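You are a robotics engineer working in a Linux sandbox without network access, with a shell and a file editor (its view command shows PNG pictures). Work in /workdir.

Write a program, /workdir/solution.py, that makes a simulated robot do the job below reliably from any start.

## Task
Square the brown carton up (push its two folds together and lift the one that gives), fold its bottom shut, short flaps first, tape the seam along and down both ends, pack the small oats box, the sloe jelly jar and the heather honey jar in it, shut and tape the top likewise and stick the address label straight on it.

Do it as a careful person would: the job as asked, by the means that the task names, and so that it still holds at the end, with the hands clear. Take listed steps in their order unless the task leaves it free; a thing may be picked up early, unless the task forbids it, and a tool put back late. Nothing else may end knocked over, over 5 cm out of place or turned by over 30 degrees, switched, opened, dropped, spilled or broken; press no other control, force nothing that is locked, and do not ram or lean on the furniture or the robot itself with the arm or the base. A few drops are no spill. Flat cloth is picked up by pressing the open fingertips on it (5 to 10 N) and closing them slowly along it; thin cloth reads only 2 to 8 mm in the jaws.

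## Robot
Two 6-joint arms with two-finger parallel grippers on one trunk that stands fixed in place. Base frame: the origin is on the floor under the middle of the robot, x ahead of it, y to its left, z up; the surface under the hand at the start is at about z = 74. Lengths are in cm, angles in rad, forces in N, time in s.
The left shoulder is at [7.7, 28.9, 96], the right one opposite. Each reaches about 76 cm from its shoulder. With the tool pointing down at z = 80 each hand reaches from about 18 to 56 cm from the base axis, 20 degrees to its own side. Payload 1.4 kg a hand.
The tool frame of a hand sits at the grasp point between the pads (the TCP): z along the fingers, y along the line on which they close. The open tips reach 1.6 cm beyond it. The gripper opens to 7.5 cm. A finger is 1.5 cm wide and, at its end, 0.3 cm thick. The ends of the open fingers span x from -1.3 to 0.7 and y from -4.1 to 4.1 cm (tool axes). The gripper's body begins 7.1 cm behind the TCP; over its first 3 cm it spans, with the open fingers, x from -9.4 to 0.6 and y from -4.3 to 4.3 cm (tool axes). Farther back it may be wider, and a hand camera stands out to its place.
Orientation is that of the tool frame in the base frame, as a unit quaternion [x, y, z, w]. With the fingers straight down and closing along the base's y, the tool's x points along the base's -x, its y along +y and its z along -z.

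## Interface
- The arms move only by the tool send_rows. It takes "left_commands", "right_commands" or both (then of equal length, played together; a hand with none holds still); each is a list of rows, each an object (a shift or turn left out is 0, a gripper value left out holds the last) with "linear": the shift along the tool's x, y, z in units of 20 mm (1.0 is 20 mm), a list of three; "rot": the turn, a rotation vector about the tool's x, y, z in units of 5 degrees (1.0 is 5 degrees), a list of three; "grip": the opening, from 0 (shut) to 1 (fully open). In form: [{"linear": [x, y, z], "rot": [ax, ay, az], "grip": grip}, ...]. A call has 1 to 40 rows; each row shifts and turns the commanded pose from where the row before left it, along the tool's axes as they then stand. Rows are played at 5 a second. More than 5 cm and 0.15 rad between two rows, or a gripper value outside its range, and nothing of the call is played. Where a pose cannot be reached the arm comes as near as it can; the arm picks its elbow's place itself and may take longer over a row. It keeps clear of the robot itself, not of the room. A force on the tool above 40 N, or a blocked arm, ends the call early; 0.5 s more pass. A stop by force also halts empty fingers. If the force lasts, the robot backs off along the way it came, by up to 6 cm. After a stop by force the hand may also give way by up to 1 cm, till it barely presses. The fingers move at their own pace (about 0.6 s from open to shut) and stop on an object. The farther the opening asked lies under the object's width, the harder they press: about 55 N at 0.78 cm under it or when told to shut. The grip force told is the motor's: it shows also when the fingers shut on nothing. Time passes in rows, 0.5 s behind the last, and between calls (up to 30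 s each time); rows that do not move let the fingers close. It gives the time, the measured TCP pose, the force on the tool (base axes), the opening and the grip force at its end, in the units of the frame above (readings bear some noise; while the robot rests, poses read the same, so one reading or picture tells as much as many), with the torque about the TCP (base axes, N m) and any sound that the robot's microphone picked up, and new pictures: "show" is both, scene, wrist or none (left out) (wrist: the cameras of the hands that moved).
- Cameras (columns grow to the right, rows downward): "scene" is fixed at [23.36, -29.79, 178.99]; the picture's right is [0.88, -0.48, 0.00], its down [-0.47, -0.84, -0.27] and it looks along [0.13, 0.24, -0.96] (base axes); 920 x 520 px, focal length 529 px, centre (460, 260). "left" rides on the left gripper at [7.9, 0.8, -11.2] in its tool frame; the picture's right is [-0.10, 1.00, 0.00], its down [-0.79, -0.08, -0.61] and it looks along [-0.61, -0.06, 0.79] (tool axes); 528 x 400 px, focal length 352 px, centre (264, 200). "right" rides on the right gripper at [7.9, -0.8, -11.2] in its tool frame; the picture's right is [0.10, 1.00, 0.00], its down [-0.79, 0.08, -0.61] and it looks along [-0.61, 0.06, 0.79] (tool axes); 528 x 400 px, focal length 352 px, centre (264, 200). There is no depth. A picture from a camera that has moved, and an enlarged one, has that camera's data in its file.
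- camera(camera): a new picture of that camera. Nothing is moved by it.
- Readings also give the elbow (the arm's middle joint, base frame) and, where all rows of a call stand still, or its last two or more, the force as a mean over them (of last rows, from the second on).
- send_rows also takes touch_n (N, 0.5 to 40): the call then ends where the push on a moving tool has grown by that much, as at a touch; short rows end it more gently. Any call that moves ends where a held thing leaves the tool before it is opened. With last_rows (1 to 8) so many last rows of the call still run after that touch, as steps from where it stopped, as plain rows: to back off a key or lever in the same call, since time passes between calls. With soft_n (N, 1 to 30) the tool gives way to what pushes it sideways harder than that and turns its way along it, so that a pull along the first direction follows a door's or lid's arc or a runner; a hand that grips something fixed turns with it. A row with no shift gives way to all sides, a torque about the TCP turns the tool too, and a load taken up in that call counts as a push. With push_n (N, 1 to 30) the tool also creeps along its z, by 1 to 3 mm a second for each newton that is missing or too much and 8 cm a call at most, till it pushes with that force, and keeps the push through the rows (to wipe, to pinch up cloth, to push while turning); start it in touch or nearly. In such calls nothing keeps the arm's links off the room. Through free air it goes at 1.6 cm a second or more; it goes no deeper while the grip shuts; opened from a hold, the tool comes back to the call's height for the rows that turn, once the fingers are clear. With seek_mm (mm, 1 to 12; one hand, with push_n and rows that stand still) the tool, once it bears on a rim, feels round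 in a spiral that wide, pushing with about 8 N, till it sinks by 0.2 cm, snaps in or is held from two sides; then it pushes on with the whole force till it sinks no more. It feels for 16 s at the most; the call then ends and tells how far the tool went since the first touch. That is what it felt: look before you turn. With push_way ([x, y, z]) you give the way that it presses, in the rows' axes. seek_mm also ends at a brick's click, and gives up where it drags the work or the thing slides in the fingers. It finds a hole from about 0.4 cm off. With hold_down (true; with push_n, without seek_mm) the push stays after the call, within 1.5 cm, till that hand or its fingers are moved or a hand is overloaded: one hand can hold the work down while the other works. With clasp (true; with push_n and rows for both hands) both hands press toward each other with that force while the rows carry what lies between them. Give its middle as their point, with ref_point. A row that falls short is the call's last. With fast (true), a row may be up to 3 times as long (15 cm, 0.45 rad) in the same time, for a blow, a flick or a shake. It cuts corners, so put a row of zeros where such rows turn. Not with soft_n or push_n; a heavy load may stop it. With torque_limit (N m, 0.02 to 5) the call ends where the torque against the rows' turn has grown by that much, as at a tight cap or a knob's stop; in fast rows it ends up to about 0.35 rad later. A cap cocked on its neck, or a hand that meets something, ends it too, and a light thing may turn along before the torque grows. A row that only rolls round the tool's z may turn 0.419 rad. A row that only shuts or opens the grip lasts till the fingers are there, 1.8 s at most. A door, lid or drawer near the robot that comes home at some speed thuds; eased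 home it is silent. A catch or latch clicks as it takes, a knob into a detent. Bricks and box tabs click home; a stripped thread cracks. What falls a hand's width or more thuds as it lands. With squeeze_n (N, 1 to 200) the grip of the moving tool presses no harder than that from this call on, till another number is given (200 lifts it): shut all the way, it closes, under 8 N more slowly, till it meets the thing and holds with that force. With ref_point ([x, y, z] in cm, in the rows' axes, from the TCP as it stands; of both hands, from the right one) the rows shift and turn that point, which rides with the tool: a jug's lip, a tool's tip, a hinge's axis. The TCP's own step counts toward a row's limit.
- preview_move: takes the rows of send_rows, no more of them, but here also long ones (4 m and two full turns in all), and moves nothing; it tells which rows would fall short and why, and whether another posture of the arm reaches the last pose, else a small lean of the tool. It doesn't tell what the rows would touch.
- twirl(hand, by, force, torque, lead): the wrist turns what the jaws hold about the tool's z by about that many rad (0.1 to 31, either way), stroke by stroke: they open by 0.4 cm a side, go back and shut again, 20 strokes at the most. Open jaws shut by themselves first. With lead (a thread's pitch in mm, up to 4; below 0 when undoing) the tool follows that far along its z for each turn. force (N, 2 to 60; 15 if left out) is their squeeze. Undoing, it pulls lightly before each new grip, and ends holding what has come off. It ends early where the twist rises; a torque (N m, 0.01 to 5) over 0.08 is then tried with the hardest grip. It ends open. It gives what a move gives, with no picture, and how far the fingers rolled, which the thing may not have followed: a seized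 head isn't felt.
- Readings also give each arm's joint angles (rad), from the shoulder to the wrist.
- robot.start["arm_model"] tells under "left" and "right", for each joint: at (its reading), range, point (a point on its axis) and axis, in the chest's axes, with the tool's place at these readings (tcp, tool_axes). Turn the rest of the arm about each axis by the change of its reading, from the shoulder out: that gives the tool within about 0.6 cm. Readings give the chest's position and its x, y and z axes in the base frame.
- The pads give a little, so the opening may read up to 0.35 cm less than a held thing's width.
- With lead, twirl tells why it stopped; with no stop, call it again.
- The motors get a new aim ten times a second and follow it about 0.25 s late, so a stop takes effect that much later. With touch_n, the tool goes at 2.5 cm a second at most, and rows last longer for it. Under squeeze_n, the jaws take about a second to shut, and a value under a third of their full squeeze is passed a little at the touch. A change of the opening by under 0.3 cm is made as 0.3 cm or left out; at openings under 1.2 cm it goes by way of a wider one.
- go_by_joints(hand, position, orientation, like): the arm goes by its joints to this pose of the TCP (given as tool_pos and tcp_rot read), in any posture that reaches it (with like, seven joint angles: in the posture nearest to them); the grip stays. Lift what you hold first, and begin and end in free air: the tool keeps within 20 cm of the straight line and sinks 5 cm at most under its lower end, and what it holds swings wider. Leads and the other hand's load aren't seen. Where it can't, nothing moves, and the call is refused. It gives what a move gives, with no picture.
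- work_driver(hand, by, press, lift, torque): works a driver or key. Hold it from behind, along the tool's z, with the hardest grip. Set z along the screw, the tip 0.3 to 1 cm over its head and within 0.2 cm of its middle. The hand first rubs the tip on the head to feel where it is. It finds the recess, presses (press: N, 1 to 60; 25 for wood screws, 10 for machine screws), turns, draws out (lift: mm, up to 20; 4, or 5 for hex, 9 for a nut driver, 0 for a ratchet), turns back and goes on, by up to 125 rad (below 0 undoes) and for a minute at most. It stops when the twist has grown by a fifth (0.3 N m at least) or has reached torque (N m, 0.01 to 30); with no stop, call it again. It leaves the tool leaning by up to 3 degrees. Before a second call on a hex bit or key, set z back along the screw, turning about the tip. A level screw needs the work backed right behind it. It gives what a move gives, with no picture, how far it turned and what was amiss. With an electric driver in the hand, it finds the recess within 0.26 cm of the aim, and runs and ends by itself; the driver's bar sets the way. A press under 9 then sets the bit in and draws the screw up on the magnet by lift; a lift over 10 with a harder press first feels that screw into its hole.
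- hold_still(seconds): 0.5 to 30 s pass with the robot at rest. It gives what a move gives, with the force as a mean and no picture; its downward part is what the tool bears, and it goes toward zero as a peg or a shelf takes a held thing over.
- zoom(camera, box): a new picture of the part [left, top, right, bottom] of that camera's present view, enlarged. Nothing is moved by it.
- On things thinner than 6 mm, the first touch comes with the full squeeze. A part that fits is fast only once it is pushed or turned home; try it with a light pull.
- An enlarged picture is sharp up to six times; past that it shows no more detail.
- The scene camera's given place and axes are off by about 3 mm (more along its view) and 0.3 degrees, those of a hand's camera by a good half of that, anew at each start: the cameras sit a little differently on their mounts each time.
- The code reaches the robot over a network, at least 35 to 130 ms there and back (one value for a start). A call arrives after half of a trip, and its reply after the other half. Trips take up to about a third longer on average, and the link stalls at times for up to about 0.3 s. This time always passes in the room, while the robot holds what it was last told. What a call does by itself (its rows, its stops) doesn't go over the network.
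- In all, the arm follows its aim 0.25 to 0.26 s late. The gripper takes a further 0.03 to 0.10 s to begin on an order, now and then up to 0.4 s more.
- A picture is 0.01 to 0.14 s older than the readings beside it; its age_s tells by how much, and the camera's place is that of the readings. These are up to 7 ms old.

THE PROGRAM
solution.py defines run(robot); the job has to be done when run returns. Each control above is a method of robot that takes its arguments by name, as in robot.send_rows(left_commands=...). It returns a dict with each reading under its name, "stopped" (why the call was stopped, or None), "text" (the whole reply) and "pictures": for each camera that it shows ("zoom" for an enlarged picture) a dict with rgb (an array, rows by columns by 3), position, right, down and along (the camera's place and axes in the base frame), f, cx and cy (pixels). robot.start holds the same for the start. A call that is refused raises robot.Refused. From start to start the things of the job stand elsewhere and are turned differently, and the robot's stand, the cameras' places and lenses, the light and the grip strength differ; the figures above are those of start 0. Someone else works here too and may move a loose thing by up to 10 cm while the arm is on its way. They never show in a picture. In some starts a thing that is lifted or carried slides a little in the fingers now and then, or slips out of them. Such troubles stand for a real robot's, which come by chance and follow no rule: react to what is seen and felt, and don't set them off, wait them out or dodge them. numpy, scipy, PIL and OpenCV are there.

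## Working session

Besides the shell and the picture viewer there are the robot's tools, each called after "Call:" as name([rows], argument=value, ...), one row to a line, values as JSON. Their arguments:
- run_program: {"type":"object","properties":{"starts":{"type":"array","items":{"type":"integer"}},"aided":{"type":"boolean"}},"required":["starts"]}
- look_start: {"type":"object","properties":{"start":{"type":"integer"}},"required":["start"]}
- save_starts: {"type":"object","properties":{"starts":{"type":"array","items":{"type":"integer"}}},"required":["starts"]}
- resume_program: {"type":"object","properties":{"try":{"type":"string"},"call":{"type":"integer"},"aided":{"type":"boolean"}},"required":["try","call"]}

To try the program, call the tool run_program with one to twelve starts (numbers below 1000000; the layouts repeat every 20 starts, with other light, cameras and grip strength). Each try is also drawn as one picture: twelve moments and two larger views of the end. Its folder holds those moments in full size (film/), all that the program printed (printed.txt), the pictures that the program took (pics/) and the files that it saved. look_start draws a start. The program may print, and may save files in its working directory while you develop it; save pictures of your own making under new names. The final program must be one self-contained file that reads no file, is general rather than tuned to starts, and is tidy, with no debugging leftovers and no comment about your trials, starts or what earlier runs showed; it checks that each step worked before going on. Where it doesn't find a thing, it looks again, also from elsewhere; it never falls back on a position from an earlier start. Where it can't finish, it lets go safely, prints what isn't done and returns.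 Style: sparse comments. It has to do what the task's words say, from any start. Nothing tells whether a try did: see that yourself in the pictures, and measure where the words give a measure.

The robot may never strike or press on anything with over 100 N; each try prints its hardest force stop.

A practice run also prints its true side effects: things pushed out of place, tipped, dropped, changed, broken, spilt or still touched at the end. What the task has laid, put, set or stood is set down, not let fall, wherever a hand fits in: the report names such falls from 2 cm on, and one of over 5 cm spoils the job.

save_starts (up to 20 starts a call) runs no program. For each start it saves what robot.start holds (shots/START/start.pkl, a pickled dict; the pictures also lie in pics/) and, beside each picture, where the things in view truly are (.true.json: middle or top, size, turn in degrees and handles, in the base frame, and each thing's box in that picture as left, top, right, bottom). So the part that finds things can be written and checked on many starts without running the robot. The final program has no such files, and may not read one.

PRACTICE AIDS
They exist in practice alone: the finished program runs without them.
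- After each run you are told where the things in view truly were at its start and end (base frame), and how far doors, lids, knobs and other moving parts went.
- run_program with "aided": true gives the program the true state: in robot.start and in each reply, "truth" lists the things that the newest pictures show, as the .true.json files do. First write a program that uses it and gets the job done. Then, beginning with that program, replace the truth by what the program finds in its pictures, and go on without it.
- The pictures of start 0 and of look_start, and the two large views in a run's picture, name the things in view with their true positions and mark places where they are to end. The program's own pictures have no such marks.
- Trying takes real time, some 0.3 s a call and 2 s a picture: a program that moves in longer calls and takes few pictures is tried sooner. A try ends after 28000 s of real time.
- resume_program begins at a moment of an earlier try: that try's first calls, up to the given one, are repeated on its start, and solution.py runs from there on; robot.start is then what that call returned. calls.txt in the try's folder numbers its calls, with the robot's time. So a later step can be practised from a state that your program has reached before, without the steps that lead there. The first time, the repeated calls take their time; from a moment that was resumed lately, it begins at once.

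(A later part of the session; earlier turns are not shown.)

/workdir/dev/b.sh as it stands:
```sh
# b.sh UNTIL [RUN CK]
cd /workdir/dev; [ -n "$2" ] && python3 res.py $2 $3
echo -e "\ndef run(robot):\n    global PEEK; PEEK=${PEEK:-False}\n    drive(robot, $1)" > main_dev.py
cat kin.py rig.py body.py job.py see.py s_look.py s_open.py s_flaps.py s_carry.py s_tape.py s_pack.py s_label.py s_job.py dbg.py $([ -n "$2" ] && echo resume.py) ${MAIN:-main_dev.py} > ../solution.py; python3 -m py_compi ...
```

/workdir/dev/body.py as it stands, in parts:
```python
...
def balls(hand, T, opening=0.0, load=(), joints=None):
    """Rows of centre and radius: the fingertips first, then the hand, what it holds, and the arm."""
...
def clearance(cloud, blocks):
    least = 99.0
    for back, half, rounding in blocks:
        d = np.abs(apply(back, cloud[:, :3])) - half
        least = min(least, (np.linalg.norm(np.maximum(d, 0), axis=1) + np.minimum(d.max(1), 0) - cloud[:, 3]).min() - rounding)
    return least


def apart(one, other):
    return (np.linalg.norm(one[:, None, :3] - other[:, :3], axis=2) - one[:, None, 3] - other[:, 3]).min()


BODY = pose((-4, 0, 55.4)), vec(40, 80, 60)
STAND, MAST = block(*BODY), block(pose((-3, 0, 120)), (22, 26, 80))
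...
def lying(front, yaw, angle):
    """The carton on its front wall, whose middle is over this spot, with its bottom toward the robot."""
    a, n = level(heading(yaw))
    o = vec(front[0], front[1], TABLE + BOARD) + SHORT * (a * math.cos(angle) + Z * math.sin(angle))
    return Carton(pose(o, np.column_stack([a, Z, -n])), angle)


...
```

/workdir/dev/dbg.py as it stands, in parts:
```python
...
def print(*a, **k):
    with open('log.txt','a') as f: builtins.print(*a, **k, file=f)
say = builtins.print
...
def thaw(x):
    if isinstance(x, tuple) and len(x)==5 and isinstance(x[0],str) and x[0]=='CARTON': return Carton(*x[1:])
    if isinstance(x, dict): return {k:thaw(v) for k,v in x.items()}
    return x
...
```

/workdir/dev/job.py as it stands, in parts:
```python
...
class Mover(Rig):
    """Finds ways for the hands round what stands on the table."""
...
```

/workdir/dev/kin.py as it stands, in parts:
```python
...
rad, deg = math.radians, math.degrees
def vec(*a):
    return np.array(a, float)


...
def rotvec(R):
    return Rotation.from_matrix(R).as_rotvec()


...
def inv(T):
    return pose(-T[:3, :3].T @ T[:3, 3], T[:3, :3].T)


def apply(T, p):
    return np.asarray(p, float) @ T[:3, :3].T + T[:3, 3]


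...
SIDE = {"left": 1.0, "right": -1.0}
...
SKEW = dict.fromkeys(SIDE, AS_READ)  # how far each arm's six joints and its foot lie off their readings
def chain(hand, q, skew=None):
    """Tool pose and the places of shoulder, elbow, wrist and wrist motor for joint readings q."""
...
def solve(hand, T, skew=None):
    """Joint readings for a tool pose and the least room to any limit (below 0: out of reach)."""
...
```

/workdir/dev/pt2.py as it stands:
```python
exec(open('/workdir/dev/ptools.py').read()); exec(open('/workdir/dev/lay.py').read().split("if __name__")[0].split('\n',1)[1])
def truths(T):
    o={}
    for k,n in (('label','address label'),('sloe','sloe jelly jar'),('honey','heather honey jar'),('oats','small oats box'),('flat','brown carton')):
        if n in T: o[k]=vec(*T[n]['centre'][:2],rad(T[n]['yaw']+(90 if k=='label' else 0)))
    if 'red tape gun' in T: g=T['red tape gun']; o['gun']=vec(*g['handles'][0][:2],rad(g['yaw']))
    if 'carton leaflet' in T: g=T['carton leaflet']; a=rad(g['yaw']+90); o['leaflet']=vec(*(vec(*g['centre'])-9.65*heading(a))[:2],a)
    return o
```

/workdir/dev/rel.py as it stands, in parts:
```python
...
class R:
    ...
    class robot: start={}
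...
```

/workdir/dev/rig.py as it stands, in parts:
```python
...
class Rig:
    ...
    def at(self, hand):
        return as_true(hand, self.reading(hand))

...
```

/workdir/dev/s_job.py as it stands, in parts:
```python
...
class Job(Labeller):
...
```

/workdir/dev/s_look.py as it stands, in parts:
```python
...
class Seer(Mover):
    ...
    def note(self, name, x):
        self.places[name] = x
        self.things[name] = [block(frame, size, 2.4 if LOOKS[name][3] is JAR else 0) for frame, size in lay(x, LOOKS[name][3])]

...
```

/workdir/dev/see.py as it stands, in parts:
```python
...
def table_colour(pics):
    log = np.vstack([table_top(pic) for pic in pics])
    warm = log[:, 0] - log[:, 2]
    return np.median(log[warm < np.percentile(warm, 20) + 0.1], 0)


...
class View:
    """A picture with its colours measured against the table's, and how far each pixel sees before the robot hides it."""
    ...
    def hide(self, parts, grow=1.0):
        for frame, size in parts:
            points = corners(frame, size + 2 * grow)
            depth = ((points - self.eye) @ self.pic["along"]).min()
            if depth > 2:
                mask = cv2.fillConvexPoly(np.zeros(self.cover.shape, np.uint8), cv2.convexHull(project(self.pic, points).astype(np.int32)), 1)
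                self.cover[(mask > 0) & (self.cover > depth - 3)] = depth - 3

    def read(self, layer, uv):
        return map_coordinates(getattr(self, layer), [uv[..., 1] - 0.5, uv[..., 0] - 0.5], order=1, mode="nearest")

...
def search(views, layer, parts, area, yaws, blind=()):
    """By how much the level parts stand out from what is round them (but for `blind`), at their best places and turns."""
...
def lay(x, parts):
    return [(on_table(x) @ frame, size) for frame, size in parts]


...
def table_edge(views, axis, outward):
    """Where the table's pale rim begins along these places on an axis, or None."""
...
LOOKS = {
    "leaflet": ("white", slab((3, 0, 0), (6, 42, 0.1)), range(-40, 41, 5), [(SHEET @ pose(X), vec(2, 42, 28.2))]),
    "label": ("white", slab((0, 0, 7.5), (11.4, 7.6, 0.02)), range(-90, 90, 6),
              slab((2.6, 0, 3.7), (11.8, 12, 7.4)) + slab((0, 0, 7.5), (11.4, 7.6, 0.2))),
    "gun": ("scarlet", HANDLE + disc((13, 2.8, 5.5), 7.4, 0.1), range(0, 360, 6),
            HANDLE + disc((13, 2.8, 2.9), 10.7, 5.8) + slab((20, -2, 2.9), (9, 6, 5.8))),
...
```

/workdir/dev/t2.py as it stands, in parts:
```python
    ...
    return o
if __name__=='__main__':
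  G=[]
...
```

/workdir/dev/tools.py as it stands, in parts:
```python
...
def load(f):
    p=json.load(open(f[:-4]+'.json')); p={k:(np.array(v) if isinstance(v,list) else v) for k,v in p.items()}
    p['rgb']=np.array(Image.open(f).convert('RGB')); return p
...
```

```bash
cd /workdir/runs/090*; grep -n "" calls.txt | sed -n '52,62p' | cut -c1-260; cd /workdir/dev; cat > t6.py <<'E'
exec(open('/workdir/dev/tools.py').read())
for f in ('body','job'): exec(open(f'/workdir/dev/{f}.py').read())
import pickle
L=pickle.load(open(glob.glob('/workdir/runs/090*')[0]+'/log.pkl','rb'))
last=None
for i,l in enumerate(L):
    t=l['last']['time']
    if t==last: continue
    last=t
    if t<60: continue
    s=f'{i} {t:.0f}'
    for h in SIDE:
        q=solve(h,l[h],l['skew'][h])[0]; J=chain(h,q)[1]
        s+=f" | {h[0]} tcp{l[h][:3,3].round(0)} q{q.round(2)} el{J[1].round(0)} wr{J[2].round(0)}"
    print(s)
E
python3 t6.py
```

```text
52:52 76.8 s send_rows
53:53 79.3 s send_rows
54:54 80.1 s send_rows
55:55 88.9 s send_rows
56:56 89.8 s send_rows
57:57 90.8 s send_rows
58:58 92.0 s send_rows
59:59 93.7 s send_rows
60:60 94.5 s send_rows
61:61 95.4 s send_rows
62:62 96.6 s send_rows
22 64 | l tcp[30. 20. 86.] q[0.37 0.25 2.05 0.87 1.57 0.03] el[ 14.  27. 122.] wr[ 35.  19. 110.] | r tcp[ 32. -42.  95.] q[-0.9   0.34  1.93  1.37  0.83  1.63] el[ 13. -39. 121.] wr[ 27. -56. 110.]
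26 75 | l tcp[ 38. -15.  81.] q[0.83 1.22 0.63 0.99 1.33 0.55] el[ 24.  10. 105.] wr[ 41.  -8. 104.] | r tcp[ 31. -34.  80.] q[-0.22  0.32  2.22  0.56  1.46  0.12] el[ 16. -32. 121.] wr[ 34. -36. 104.]
29 104 | l tcp[32. 11. 98.] q[ 0.5   0.11  1.7   1.13  1.12 -0.97] el[ 10.  28. 122.] wr[ 32.  16. 122.] | r tcp[ 17. -42.  91.] q[-1.65  0.54  2.35  1.43  0.83  1.02] el[  5. -45. 119.] wr[  4. -57.  96.]
32 112 | l tcp[26.  2. 80.] q[0.6  0.52 2.1  0.38 1.07 0.84] el[ 18.  21. 119.] wr[ 33.  12. 101.] | r tcp[ 39. -40.  81.] q[-0.4   0.7   1.61  0.95  1.11 -0.72] el[ 24. -38. 116.] wr[ 44. -46. 104.]
35 136 | l tcp[ 18.  14. 102.] q[ 0.42 -0.46  2.11  1.18  0.99  0.18] el[ -3.  34. 120.] wr[ 20.  24. 124.] | r tcp[ 20. -30. 103.] q[ 0.01 -0.94  2.24  1.37  1.3  -1.69] el[-13. -30. 112.] wr[  9. -30. 124.]
41 143 | l tcp[29. -9. 79.] q[0.92 0.72 1.66 0.5  1.51 1.06] el[ 18.  15. 116.] wr[ 31.  -2. 102.] | r tcp[ 34. -30.  80.] q[-0.04  0.4   2.09  0.63  1.42 -0.25] el[ 18. -31. 120.] wr[ 38. -31. 104.]
44 170 | l tcp[32. 10. 97.] q[ 0.48  0.07  1.79  1.02  1.08 -0.92] el[  9.  28. 122.] wr[ 32.  16. 121.] | r tcp[ 17. -41.  92.] q[-1.66  0.52  2.36  1.43  0.84  1.01] el[  5. -45. 119.] wr[  4. -57.  97.]
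47 182 | l tcp[30. -8. 79.] q[0.87 0.68 1.75 0.41 1.47 1.03] el[ 18.  16. 117.] wr[ 31.   0. 102.] | r tcp[ 33. -27.  80.] q[ 0.04  0.37  2.15  0.59  1.43 -0.12] el[ 18. -29. 121.] wr[ 37. -29. 104.]
50 190 | l tcp[20. 11. 97.] q[ 0.49 -0.38  2.32  0.79  0.98  0.29] el[ -1.  34. 121.] wr[ 21.  22. 117.] | r tcp[ 20. -41.  89.] q[-0.97  0.13  2.19  1.37  0.94 -1.94] el[  9. -35. 122.] wr[ 22. -53. 110.]
53 198 | l tcp[30. -8. 79.] q[0.87 0.68 1.75 0.41 1.46 1.03] el[ 18.  16. 117.] wr[ 31.   0. 102.] | r tcp[ 32. -27.  80.] q[ 0.05  0.36  2.17  0.58  1.42 -0.16] el[ 17. -29. 121.] wr[ 36. -29. 104.]
56 206 | l tcp[20. 11. 97.] q[ 0.48 -0.38  2.32  0.79  0.98  0.28] el[ -1.  34. 121.] wr[ 21.  22. 117.] | r tcp[ 20. -41.  89.] q[-0.95  0.14  2.19  1.37  0.94 -1.93] el[  9. -35. 122.] wr[ 22. -52. 110.]
59 209 | l tcp[28.  4. 79.] q[0.59 0.44 2.25 0.14 1.19 0.79] el[ 17.  23. 120.] wr[ 30.  14. 101.] | r tcp[ 34. -38.  80.] q[-0.45  0.58  1.9   0.83  1.04 -0.65] el[ 21. -37. 118.] wr[ 39. -46. 102.]
62 232 | l tcp[ 19.  14. 101.] q[ 0.34 -0.42  2.15  1.11  0.93  0.12] el[ -2.  33. 120.] wr[ 21.  24. 122.] | r tcp[ 20. -29. 103.] q[ 0.07 -0.94  2.25  1.34  1.32 -1.65] el[-13. -31. 112.] wr[  9. -30. 124.]
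65 235 | l tcp[ 19.  14. 101.] q[ 0.34 -0.42  2.15  1.11  0.93  0.12] el[ -2.  33. 120.] wr[ 21.  24. 122.] | r tcp[ 20. -29. 103.] q[ 0.08 -0.94  2.25  1.34  1.33 -1.64] el[-13. -31. 112.] wr[  9. -30. 124.]
```

View /workdir/runs/090_start27/film.png

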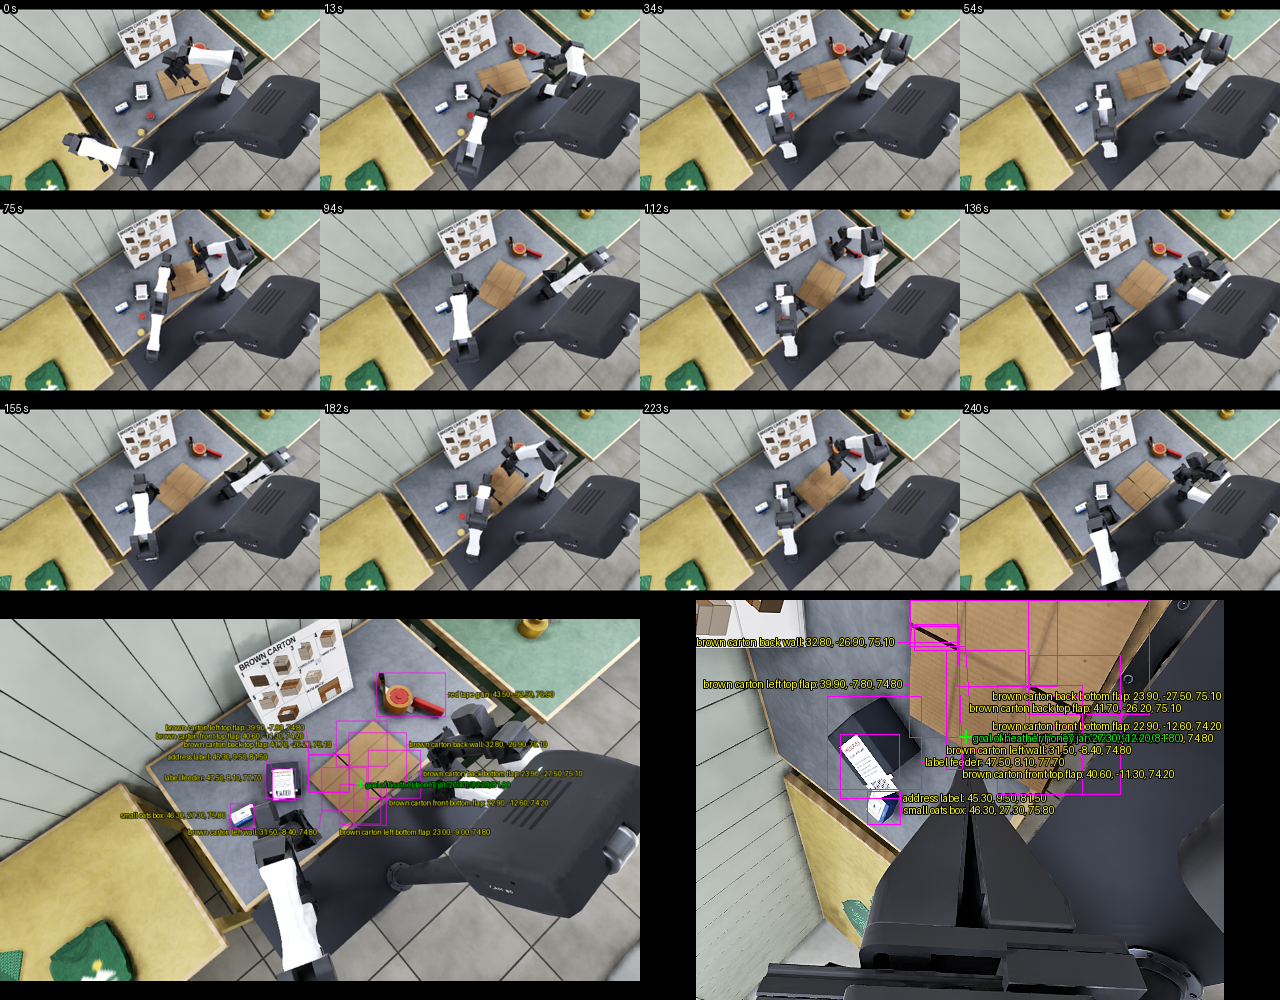

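```bash
cd /workdir/dev; cat > e32.py <<'E'

def run(robot):
    rig = Mover(robot); out=[]
    rng=np.random.default_rng(5)
    for k in range(700):
        h=('left','right')[k%2]
        q0=solve(h,rig.at(h))[0]
        while True:
            q=rng.uniform([-1.8,-1.1,0.5,-0.6,0.3,-2.0],[1.5,1.4,3.0,1.5,2.8,2.0])
            T,J=chain(h,q)
            if solve(h,T)[1]>0.03 and np.abs(solve(h,T)[0]-q).max()<1e-3 and T[2,3]>72 and T[2,3]<112:
                c=balls(h,T,7.5,(),J)
                if -8<min(clearance(c[:-7],[STAND,MAST]),apart(c[:-12],c[-7:]))<7: break
        qs=[q0+(q-q0)*s for s in np.linspace(0,1,41)]
        P=[chain(h,a)[0] for a in qs]; rows=[]
        for A,B in zip(P,P[1:]):
            s=inv(A)@B; rows.append({"linear": (s[:3,3]/2).tolist(), "rot": (rotvec(s[:3,:3])/rad(5)).tolist()})
        try: t=robot.preview_move(**{h+'_commands':rows})['text']
        except robot.Refused as e: t='REFUSED '+str(e)
        out.append((h,np.array(qs),t))
    pickle.dump(out,open('probe.pkl','wb'))
    for o in out[:3]: say(o[2][:400])
E
MAIN=e32.py ./b.sh 0
```

```text
built
```

Call:
run_program(starts=[27], aided=true)

```text
start 27: the program ran to its end; ended at 37 s after 700 calls; force stops 0; side effects: none; picture: runs/091_start27/film.png
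truly, at the start (base frame, cm): brown carton middle [38.3, -16.7, 74.2], turned -110.0 degrees; small oats box middle [46.3, 27.3, 75.8], turned 80.0 degrees; brown carton inside top [34.1, -15.2, 81.8], turned -110.0 degrees; sloe jelly jar middle [28.2, 15.1, 77.1], turned -118.0 degrees; heather honey jar middle [23.0, 27.1, 77.1], turned 69.0 degrees; address label middle [45.1, 9.6, 81.5], turned -124.0 degrees; brown carton left bottom flap middle [31.5, -10.5, 74.8], turned to 0.0 degrees (shut 90.0, open 0.0); brown carton front bottom flap middle [29.9, -13.7, 74.2], turned to 0.0 degrees (shut 90.0, open 0.0); brown carton left wall middle [39.5, -13.4, 74.8], turned to 2.0 degrees (shut 90.0, open 0.0); brown carton back bottom flap middle [24.8, -27.8, 75.1], turned to 0.0 degrees (shut 90.0, open 0.0); brown carton left top flap middle [47.5, -16.3, 74.8], turned to 0.0 degrees (shut 90.0, open 0.0); brown carton back wall middle [33.2, -30.8, 75.1], turned to 178.0 degrees (shut 90.0, open 0.0); brown carton front top flap middle [46.6, -19.7, 74.2], turned to 0.0 degrees (shut 90.0, open 0.0); label feeder middle [47.3, 8.1, 77.7], turned -124.0 degrees; brown carton back top flap middle [41.6, -33.8, 75.1], turned to 0.0 degrees (shut 90.0, open 0.0)
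truly, at the end (base frame, cm): brown carton middle [38.3, -16.7, 74.2], turned -110.0 degrees; small oats box middle [46.3, 27.3, 75.8], turned 80.0 degrees; brown carton inside top [34.1, -15.2, 81.8], turned -110.0 degrees; sloe jelly jar middle [28.2, 15.1, 77.1], turned -118.0 degrees; heather honey jar middle [23.0, 27.1, 77.1], turned 69.0 degrees; address label middle [45.1, 9.6, 81.5], turned -124.0 degrees; brown carton left bottom flap middle [31.5, -10.5, 74.8], turned to 0.0 degrees (shut 90.0, open 0.0); brown carton front bottom flap middle [29.9, -13.7, 74.2], turned to 0.0 degrees (shut 90.0, open 0.0); brown carton left wall middle [39.5, -13.4, 74.8], turned to 2.0 degrees (shut 90.0, open 0.0); brown carton back bottom flap middle [24.8, -27.8, 75.1], turned to 0.0 degrees (shut 90.0, open 0.0); brown carton left top flap middle [47.5, -16.3, 74.8], turned to 0.0 degrees (shut 90.0, open 0.0); brown carton back wall middle [33.2, -30.8, 75.1], turned to 178.0 degrees (shut 90.0, open 0.0); brown carton front top flap middle [46.6, -19.7, 74.2], turned to 0.0 degrees (shut 90.0, open 0.0); label feeder middle [47.3, 8.1, 77.7], turned -124.0 degrees; brown carton back top flap middle [41.6, -33.8, 75.1], turned to 0.0 degrees (shut 90.0, open 0.0)
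truly, parts that move: brown carton left bottom flap turns from 90 (shut) to 0 (open) degrees: 0 at the start, 0 to 0 on the way, 0 at the end; brown carton front bottom flap turns from 90 (shut) to 0 (open) degrees: 0 at the start, 0 to 0 on the way, 0 at the end; brown carton left wall turns from 90 (shut) to 0 (open) degrees: 2 at the start, 2 to 2 on the way, 2 at the end; brown carton back bottom flap turns from 90 (shut) to 0 (open) degrees: 0 at the start, 0 to 0 on the way, 0 at the end; brown carton left top flap turns from 90 (shut) to 0 (open) degrees: 0 at the start, 0 to 0 on the way, 0 at the end; brown carton back wall turns from 90 (shut) to 0 (open) degrees: 178 at the start, 178 to 178 on the way, 178 at the end; brown carton front top flap turns from 90 (shut) to 0 (open) degrees: 0 at the start, 0 to 0 on the way, 0 at the end; brown carton back top flap turns from 90 (shut) to 0 (open) degrees: 0 at the start, 0 to 0 on the way, 0 at the end
every row is in reach
right hand would fall short: row 17, 18, 19, 20, 21, 22, 23, 24, 25, 26, 27, 28, 29, 30, 31, 32, 33, 34, 35, 36, 37, 38, 39, 40 (row 17: the arm would meet the robot's body; short by 1.3 cm and 0.052 rad; no clear posture reaches the last pose from here)
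every row is in reach
```

```bash
cd /workdir/dev; cat > t7.py <<'E'
exec(open('/workdir/dev/tools.py').read())
for f in ('body','job'): exec(open(f'/workdir/dev/{f}.py').read())
import pickle,re,collections
P=pickle.load(open(glob.glob('/workdir/runs/091*')[0]+'/probe.pkl','rb'))
print(collections.Counter(re.sub(r'[\d.]+','',(re.findall(r'\(row \d+: ([^;]*)',t) or [t[:30]])[0]) for h,q,t in P))
ok,bad=[],[]
for h,qs,t in P:
    m=re.search(r'\(row (\d+): ([^;]*)',t)
    k=int(m.group(1)) if m else 41
    ok+=[(h,q) for q in qs[max(1,k-12):k:2][::-1]]+([(h,qs[k-1])] if m else [])
    if m and 'body' in m.group(2): bad.append((h,(qs[k]+qs[k-1])/2))
def ms(h,q):
    T,J=chain(h,q); c=balls(h,T,7.5,(),J)
    return clearance(c[:-7],[STAND]),clearance(c[:-7],[MAST]),apart(c[:-12],c[-7:]),T,J
if __name__=='__main__':
  B=[ms(*b) for b in bad]; print(len(bad),np.percentile([min(b[:3]) for b in B],[0,10,25,50,75,90,100]).round(1))
  O=np.array([ms(*b)[:3] for b in ok]); print(np.percentile(O,[0,1,5],axis=0).round(1))
  for (h,q),b in sorted(zip(bad,B),key=lambda x:-min(x[1][:3]))[:28]:
    s=vec(1,SIDE[h],1); print(h[0],np.round(b[:3],1),q.round(2),(b[3][:3,3]*s).round(0),(apply(b[3],(8.6,0,-12))*s).round(0),(b[4][2]*s).round(0),(b[4][1]*s).round(0))
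E
python3 t7.py
```

```text
Counter({"the arm would meet the robot's body": 352, 'every row is in reach': 310, 'the arm would meet the other arm': 38})
352 [-5.5 -1.4 -0.7  0.3  0.8  1.9  3.7]
[[-4.  -8.5 -5.5]
 [-0.1 -4.6 -1.1]
 [ 0.9 -0.2  0.2]]
l [ 3.7 27.9  7.2] [-1.28  0.52  2.1   1.09  1.73 -0.44] [ 6. 47. 83.] [ 5. 48. 98.] [ 15.  61. 101.] [ 10.  44. 119.]
l [ 3.7 24.6  5.4] [-1.08  0.41  2.08  1.1   1.32  0.2 ] [19. 44. 85.] [ 17.  42. 100.] [ 21.  58. 104.] [ 12.  41. 120.]
l [ 3.6 26.   7.7] [-1.1   0.46  2.17  1.09  1.95 -0.55] [ 6. 48. 85.] [  6.  48. 100.] [ 20.  58. 101.] [ 12.  42. 120.]
l [ 3.6 21.1  6.1] [-1.31  0.23  2.41  0.68  1.35  0.62] [16. 45. 81.] [17. 40. 95.] [ 12.  54. 103.] [  8.  38. 122.]
r [ 3.4 23.8 10.9] [-0.5   0.56  2.11  1.1   2.23  1.19] [18. 45. 82.] [25. 33. 87.] [35. 46. 99.] [ 20.  38. 118.]
l [ 3.3 23.8  7.3] [-0.76  0.45  1.97  1.24  1.81 -0.39] [16. 47. 87.] [ 15.  47. 102.] [ 31.  54. 105.] [ 16.  39. 120.]
l [ 3.2 26.5  4.5] [-0.7   0.6   2.26  0.91  2.54 -0.12] [ 9. 51. 85.] [14. 43. 96.] [28. 49. 96.] [ 19.  41. 118.]
r [ 3.2 24.2  5.4] [-0.51  0.58  1.97  1.37  2.19  0.6 ] [17. 45. 88.] [22. 35. 98.] [ 37.  47. 101.] [ 20.  38. 118.]
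r [ 3.1 18.4 10.3] [-0.58  0.24  2.58  0.2   2.17  0.93] [21. 47. 77.] [23. 34. 82.] [ 24.  42. 100.] [ 13.  35. 122.]
r [ 3.1 24.9  3.9] [-0.72  0.52  2.24  0.8   2.11  0.12] [13. 47. 80.] [15. 39. 93.] [28. 50. 98.] [ 17.  40. 119.]
l [ 3.  13.9  5.9] [-0.9  -0.05  2.45  0.82  1.87 -0.7 ] [10. 48. 86.] [  5.  45. 100.] [ 19.  47. 108.] [  6.  31. 122.]
r [ 2.9 24.2  9.1] [-1.4   0.35  2.45  0.78  2.55 -1.35] [-7. 51. 88.] [ -1.  54. 101.] [ 10.  55. 100.] [  8.  41. 121.]
l [ 2.9 29.1  5.8] [-1.31  0.73  2.12  0.98  0.81 -0.12] [21. 43. 81.] [12. 44. 93.] [14. 61. 94.] [ 11.  49. 116.]
l [ 2.9 22.3  4.2] [-1.02  0.32  2.08  1.2   1.72 -0.17] [12. 46. 88.] [ 11.  44. 102.] [ 22.  57. 107.] [ 11.  39. 121.]
l [ 2.9 27.4  5.7] [-0.87  0.69  2.19  1.39  2.33 -1.22] [ 5. 51. 88.] [14. 58. 97.] [26. 54. 94.] [ 18.  44. 116.]
l [ 2.7 19.8  7.6] [-0.77  0.25  2.11  1.11  1.75 -0.51] [16. 47. 87.] [ 12.  46. 102.] [ 28.  51. 108.] [ 12.  36. 122.]
r [ 2.7 21.6  4.8] [-0.31  0.61  2.06  1.19  2.    0.35] [19. 40. 84.] [21. 33. 96.] [38. 40. 98.] [ 22.  35. 118.]
l [ 2.7 20.2  7.7] [-1.09  0.21  2.4   0.78  1.86 -0.76] [ 7. 48. 83.] [ 4. 47. 97.] [ 18.  52. 104.] [ 10.  37. 122.]
l [ 2.6 25.9 11.5] [-1.42  0.41  2.44  0.36  1.6   0.84] [12. 50. 75.] [18. 44. 87.] [10. 55. 98.] [  8.  42. 120.]
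r [ 2.6 24.8  6.9] [-0.5   0.61  2.13  0.95  2.14 -0.27] [17. 47. 82.] [18. 43. 96.] [34. 46. 98.] [ 21.  38. 118.]
r [ 2.9 14.8  2.5] [-0.55  0.02  2.31  1.12  2.16  0.81] [15. 43. 89.] [18. 31. 97.] [ 27.  43. 110.] [  8.  31. 122.]
l [ 2.5 28.8  7.7] [-1.45  0.6   2.72 -0.25  2.4  -1.11] [-7. 49. 77.] [-4. 44. 90.] [ 8. 48. 93.] [  8.  47. 118.]
r [ 2.4 29.   5.4] [-0.4   0.94  1.94  1.29  2.4  -0.02] [17. 48. 84.] [23. 41. 95.] [39. 44. 89.] [ 27.  39. 112.]
r [ 2.4 17.5  2.7] [-0.58  0.19  2.21  1.1   2.03  0.28] [16. 44. 88.] [ 16.  36. 100.] [ 29.  45. 108.] [ 12.  34. 122.]
l [ 2.3 19.1  2.5] [-0.85  0.21  2.28  1.25  1.88 -0.31] [ 8. 42. 90.] [  9.  42. 104.] [ 24.  50. 106.] [ 11.  36. 122.]
r [ 2.2 27.8 12.8] [-0.71  0.68  1.96  1.14  1.61 -1.07] [18. 46. 80.] [17. 54. 92.] [33. 53. 98.] [ 20.  42. 117.]
l [ 2.1 20.5  2.9] [-0.96  0.25  2.13  1.25  1.29 -0.31] [17. 40. 89.] [ 11.  42. 102.] [ 23.  54. 108.] [ 11.  37. 122.]
l [ 2.1 29.1 10. ] [-1.44  1.21  1.9   1.11  0.58 -0.56] [21. 44. 76.] [ 8. 44. 83.] [10. 63. 81.] [ 10.  56. 105.]
```

```bash
cd /workdir/dev; cat > t8.py <<'E'
exec(open('t7.py').read().split("if __name__")[0])
from scipy.optimize import minimize
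def cl(h,q):
    T,J=chain(h,q); c=balls(h,T,7.5,(),J); return c*[1,SIDE[h],1,1]
CB=np.array([cl(*b) for b in bad]); CO=np.array([cl(*b) for b in ok[::2]])
def sd(C,lo,hi):
    d=np.maximum(vec(*lo)-C[...,:3],C[...,:3]-vec(*hi)); return (np.linalg.norm(np.maximum(d,0),axis=-1)+np.minimum(d.max(-1),0)-C[...,3]).min(1)
selfs=lambda C:np.array([apart(c[:-12],c[-7:]) for c in C])
SB,SO=selfs(CB),selfs(CO)
def parts(C,S,p):
    return np.array([sd(C[:,:-7],(-24,-p[1],20),(p[0],p[1],p[2])),sd(C[:,:-7],(-14,-p[4],80),(p[3],p[4],p[5])),S-p[6],sd(C[:,:-12],(6-p[7],30-p[7],80),(6+p[7],30+p[7],p[8]))])
def loss(p):
    b,o=parts(CB,SB,p).min(0),parts(CO,SO,p).min(0)
    return (np.maximum(b,0)**2).sum()*4+np.minimum(np.maximum(-o,0),3).sum()*0.3
p=minimize(loss,[16,42,85.4,8,13,160,0,5,92],method='Powell',options={'maxfev':900,'xtol':0.05}).x
print(p.round(1)); b,o=parts(CB,SB,p),parts(CO,SO,p)
print(np.percentile(b.min(0),[0,10,25,50,75,90,99,100]).round(1),np.bincount(b.argmin(0)),np.percentile(o,[0,1,5],axis=1).round(1))
E
python3 t8.py
```

```text
Counter({"the arm would meet the robot's body": 352, 'every row is in reach': 310, 'the arm would meet the other arm': 38})
[ 16.9  43.6  86.6 -12.6  13.4 160.   -0.6   5.2  89.7]
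[-7.4 -1.7 -1.1 -0.6 -0.3  0.   0.4  0.9] [271   0  73   8] [[-7.5  1.1 -4.9 -0.5]
 [-1.3  5.9 -0.5  1.4]
 [-0.3 10.2  0.8  3.9]]
```

```bash
cd /workdir/dev; cat lay.py; ls ../shots; cat t5.py; cat mont.py crop.py
```

```text
exec(open('/workdir/dev/tools.py').read())
import pickle
def survey(s):
    d=glob.glob(f'/workdir/runs/01[45]_start{s}')[0]
    T={}
    for c in ['scene','left','right']:
        for t in json.load(open(f'/workdir/shots/{s}/pics/000_{c}.true.json'))['things']: T[t['name']]=t
    for l in pickle.load(open(d+'/log.pkl','rb')):
        for t in l['truth']: T[t['name']]=t
    P={c:load(sorted(glob.glob(d+f'/pics/*_{c}.png'))[-1]) for c in ('scene','left','right')}
    return T,P
if __name__=='__main__':
    ims=[]
    for s in range(20):
        T,P=survey(s)
        F=pose((0,0,74),np.column_stack([-Y,X,Z]))
        im=ortho(P['scene'],F,(-45,85),(0,90),k=3.4,grid=10)
        cv2.putText(im,str(s),(5,40),0,1,(255,0,0),2)
        ims.append(im)
        g=T.get('red tape gun'); l=T.get('carton leaflet')
        print(s,'gun',g and (g['handles'][0][:2],g['yaw']),'leaf',l and (l['centre'][:2],l['yaw']))
    save(np.vstack([np.hstack(ims[i:i+4]) for i in range(0,20,4)]))
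0
1
10
11
12
13
14
15
16
17
18
19
2
3
4
5
6
7
8
9
exec(open('/workdir/dev/pt2.py').read()); s=open('s_tape.py').read(); exec(s[:s.index('class Taper')])
for n in range(20):
    tr=truths(survey(n)[0])
    if 'gun' not in tr: continue
    x=tr['gun']; G=pose((*x[:2],76.9),turn(Z,x[2]))
    print(n,next((k for k in range(0,60,2) if solve('right',pose(R=np.eye(3))@(G@GRIP)@pose(R=(G@GRIP)[:3,:3].T@turn(Z,rad(k))@(G@GRIP)[:3,:3]))[1]>0.03),None),end='; ')
import sys, glob, os
from PIL import Image, ImageDraw
# mont.py out cols width files...
out, cols, w = sys.argv[1], int(sys.argv[2]), int(sys.argv[3])
fs = sys.argv[4:]
ims = [Image.open(f).convert('RGB') for f in fs]
h = max(int(i.height * w / i.width) for i in ims if i.width/i.height>1.5) if any(i.width/i.height>1.5 for i in ims) else max(int(i.height * w / i.width) for i in ims)
M = Image.new('RGB', (cols * w, h * ((len(ims) + cols - 1) // cols)))
for k, (i, f) in enumerate(zip(ims, fs)):
    s = min(w / i.width, h / i.height)
    i = i.resize((int(i.width * s), int(i.height * s)), Image.LANCZOS)
    d = ImageDraw.Draw(i); d.rectangle([0,0,7*len(os.path.basename(f)),12],fill=(0,0,0)); d.text((2, 0), os.path.basename(f)[:-4], fill=(255, 255, 0))
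    M.paste(i, ((k % cols) * w, (k // cols) * h))
M.save(f'/workdir/pics/{out}.jpg', quality=88)
print(M.size)
# crop.py x y z span cols idx... : crops of the latest run's scene pictures round a point
exec(open('/workdir/dev/tools.py').read())
R=os.environ.get('RUN') and glob.glob('/workdir/runs/%03d_*'%int(os.environ['RUN']))[0] or latest()
c=np.array(sys.argv[1:4],float); span=float(sys.argv[4]); cols=int(sys.argv[5])
fs=sorted([f for f in glob.glob(R+'/pics/*.png') if f.endswith(('scene.png','zoom.png'))])
idx=[int(i) for i in sys.argv[6:]] or range(len(fs))
ims=[]; W=min(500,1500//cols)
for i in idx:
    p=load(fs[i]); u,v=project(p,c); k=p['f']/((c-p['position'])@p['along'])*span/2
    im=cv2.warpAffine(p['rgb'],np.array([[W/2/k,0,W/2-u*W/2/k],[0,W/2/k,W/2-v*W/2/k]]),(W,W),flags=cv2.INTER_CUBIC)
    cv2.putText(im,f'{i} '+os.path.basename(fs[i])[:-4],(3,14),0,0.5,(255,255,0)); ims.append(im)
while len(ims)%cols: ims.append(0*ims[0])
save(np.vstack([np.hstack(ims[i:i+cols]) for i in range(0,len(ims),cols)])); print(len(fs),[os.path.basename(f)[:3] for f in fs])
```

```bash
cd /workdir/dev; cat > off.py <<'E'
import glob,os,sys,pickle,time,json
SRC='kin rig body job see s_look s_open s_flaps s_carry s_tape s_pack s_label s_job dbg'.split()
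exec(''.join(open(f'/workdir/dev/{f}.py').read() for f in SRC)); print=say
from PIL import Image
def load(f):
    p=json.load(open(f[:-4]+'.json')); p={k:(np.array(v) if isinstance(v,list) else v) for k,v in p.items()}
    p['rgb']=np.array(Image.open(f).convert('RGB')); return p
def save(im,name='z'): Image.fromarray(im).save(f'/workdir/pics/{name}.jpg',quality=88)
def rundir(r): return glob.glob('/workdir/runs/%s*'%(r if '_' in str(r) else '%03d_'%int(r)))[0]
def blank():
    j=Job.__new__(Job); j.things,j.places,j.held={}, {}, dict.fromkeys(SIDE); j.load,j.weight={h:() for h in SIDE},{h:() for h in SIDE}; return j
def layout(n):
    tr,edge,end=pickle.load(open('/workdir/dev/layouts.pkl','rb'))[n]
    j=blank(); j.edge,j.end=edge,end
    for k,x in tr.items():
        if k=='flat': j.carton=lying(x,x[2],rad(2))
        else: j.note(k,x)
    return j
def at_ck(r,k):
    R=pickle.load(open(rundir(r)+f'/ck_{k}.pkl','rb')); j=blank(); j.__dict__.update(thaw(R['mem'])); SKEW.update(R['skew']); return j
def logged(r):
    d=rundir(r); L=pickle.load(open(d+'/log.pkl','rb'))
    fs=sorted(glob.glob(d+'/pics/*.png'),key=lambda f:int(os.path.basename(f).split('_')[0]))[-len(L):]
    return list(zip(fs,L))
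def grid(ims,cols,w):
    h=int(w*ims[0].shape[0]/ims[0].shape[1]); ims=[cv2.resize(i,(w,h),interpolation=cv2.INTER_AREA) for i in ims]
    while len(ims)%cols: ims.append(0*ims[0])
    save(np.vstack([np.hstack(ims[i:i+cols]) for i in range(0,len(ims),cols)]))
E
cat > mk.py <<'E'
exec(open('/workdir/dev/lay.py').read().split("if __name__")[0]); _s=survey
s=open('/workdir/dev/pt2.py').read(); exec(open('/workdir/dev/off.py').read()); exec(s[s.index('def truths'):])
out={}
for n in range(20):
    T,P=_s(n); tr=truths(T); g=table_colour([P['scene']]); v=View(P['scene'],g,np.zeros((0,4))); v.hide([BODY]); v.hide(lay(tr['flat'],LOOKS['flat'][1]),0.3)
    near,left=table_edge([v],0,np.arange(44,11,-0.5)),table_edge([v],1,np.arange(22,60,0.5))
    out[n]=tr,(near-1.5 if near else 16),left or 38
    print(n,near,left,{k[:3]:(*x[:2].round(0).astype(int),int(deg(x[2]))) if k in('flat','gun','leaflet') else tuple(x[:2].round(0).astype(int)) for k,x in tr.items()})
pickle.dump(out,open('layouts.pkl','wb'))
E
python3 mk.py | tr -d "' "
```

```text
020.540.5{lab:(51,15),slo:(30,4),hon:(37,24),oat:(27,16),fla:(40,-17,-102),gun:(38,-60,-5)}
120.536.5{lab:(44,1),slo:(27,19),hon:(26,10),oat:(34,-3),fla:(40,-21,-64),gun:(35,-65,-11),lea:(62,-34,13)}
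2None46.5{lab:(45,21),slo:(22,13),hon:(36,7),oat:(29,32),fla:(35,-14,-87),gun:(31,-60,24),lea:(58,-13,-4)}
325.046.0{lab:(46,25),slo:(40,8),hon:(54,11),oat:(36,31),fla:(42,-11,-82),gun:(43,-58,23)}
4None35.5{lab:(48,9),slo:(34,2),hon:(21,-6),oat:(22,12),fla:(38,-23,-79),gun:(34,-68,31),lea:(58,-26,14)}
514.535.0{lab:(51,2),slo:(21,7),hon:(34,18),oat:(33,0),fla:(26,-29,-81),gun:(31,-68,14),lea:(54,-32,0)}
620.045.5{lab:(55,18),slo:(32,11),hon:(24,16),oat:(40,28),fla:(29,-5,-91),gun:(30,-55,18)}
720.559.0{lab:(45,10),slo:(28,15),hon:(23,27),oat:(46,27),fla:(38,-17,-110),gun:(36,-58,24)}
829.535.0{lab:(60,12),slo:(31,8),hon:(44,8),oat:(50,-3),fla:(43,-22,-76)}
924.536.0{lab:(55,8),slo:(30,-2),hon:(41,0),oat:(35,12),fla:(44,-22,-68),gun:(41,-69,31)}
1019.529.5{lab:(52,-4),slo:(27,-3),hon:(26,8),oat:(37,13),fla:(38,-30,-116),gun:(30,-67,2),lea:(53,-34,-2)}
1125.026.5{lab:(57,25),slo:(34,13),hon:(44,18),oat:(42,28),fla:(35,-8,-86),gun:(35,-45,12)}
1235.040.0{lab:(56,17),slo:(41,7),hon:(42,19),oat:(71,4),fla:(49,-14,-58)}
1324.540.0{lab:(51,18),slo:(42,0),hon:(57,4),oat:(34,13),fla:(40,-20,-86),gun:(36,-64,11),lea:(64,-28,5)}
1435.540.0{lab:(63,13),slo:(54,18),hon:(47,8),oat:(58,0),fla:(52,-16,-90),gun:(46,-62,10)}
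1530.535.5{lab:(66,4),slo:(37,-4),hon:(56,-8),oat:(52,11),fla:(51,-26,-74),gun:(40,-66,19)}
1636.035.5{lab:(60,15),slo:(41,16),hon:(49,9),oat:(58,-2),fla:(50,-22,-79)}
1726.031.0{lab:(53,3),slo:(54,-8),hon:(40,2),oat:(37,12),fla:(42,-26,-90),gun:(36,-71,10)}
1820.050.0{lab:(52,17),slo:(28,10),hon:(26,24),oat:(36,14),fla:(36,-14,-90),gun:(32,-62,19),lea:(59,-30,1)}
1930.0None{lab:(58,8),slo:(33,0),hon:(39,10),oat:(55,-6),fla:(53,-24,-88),gun:(41,-66,10)}
```

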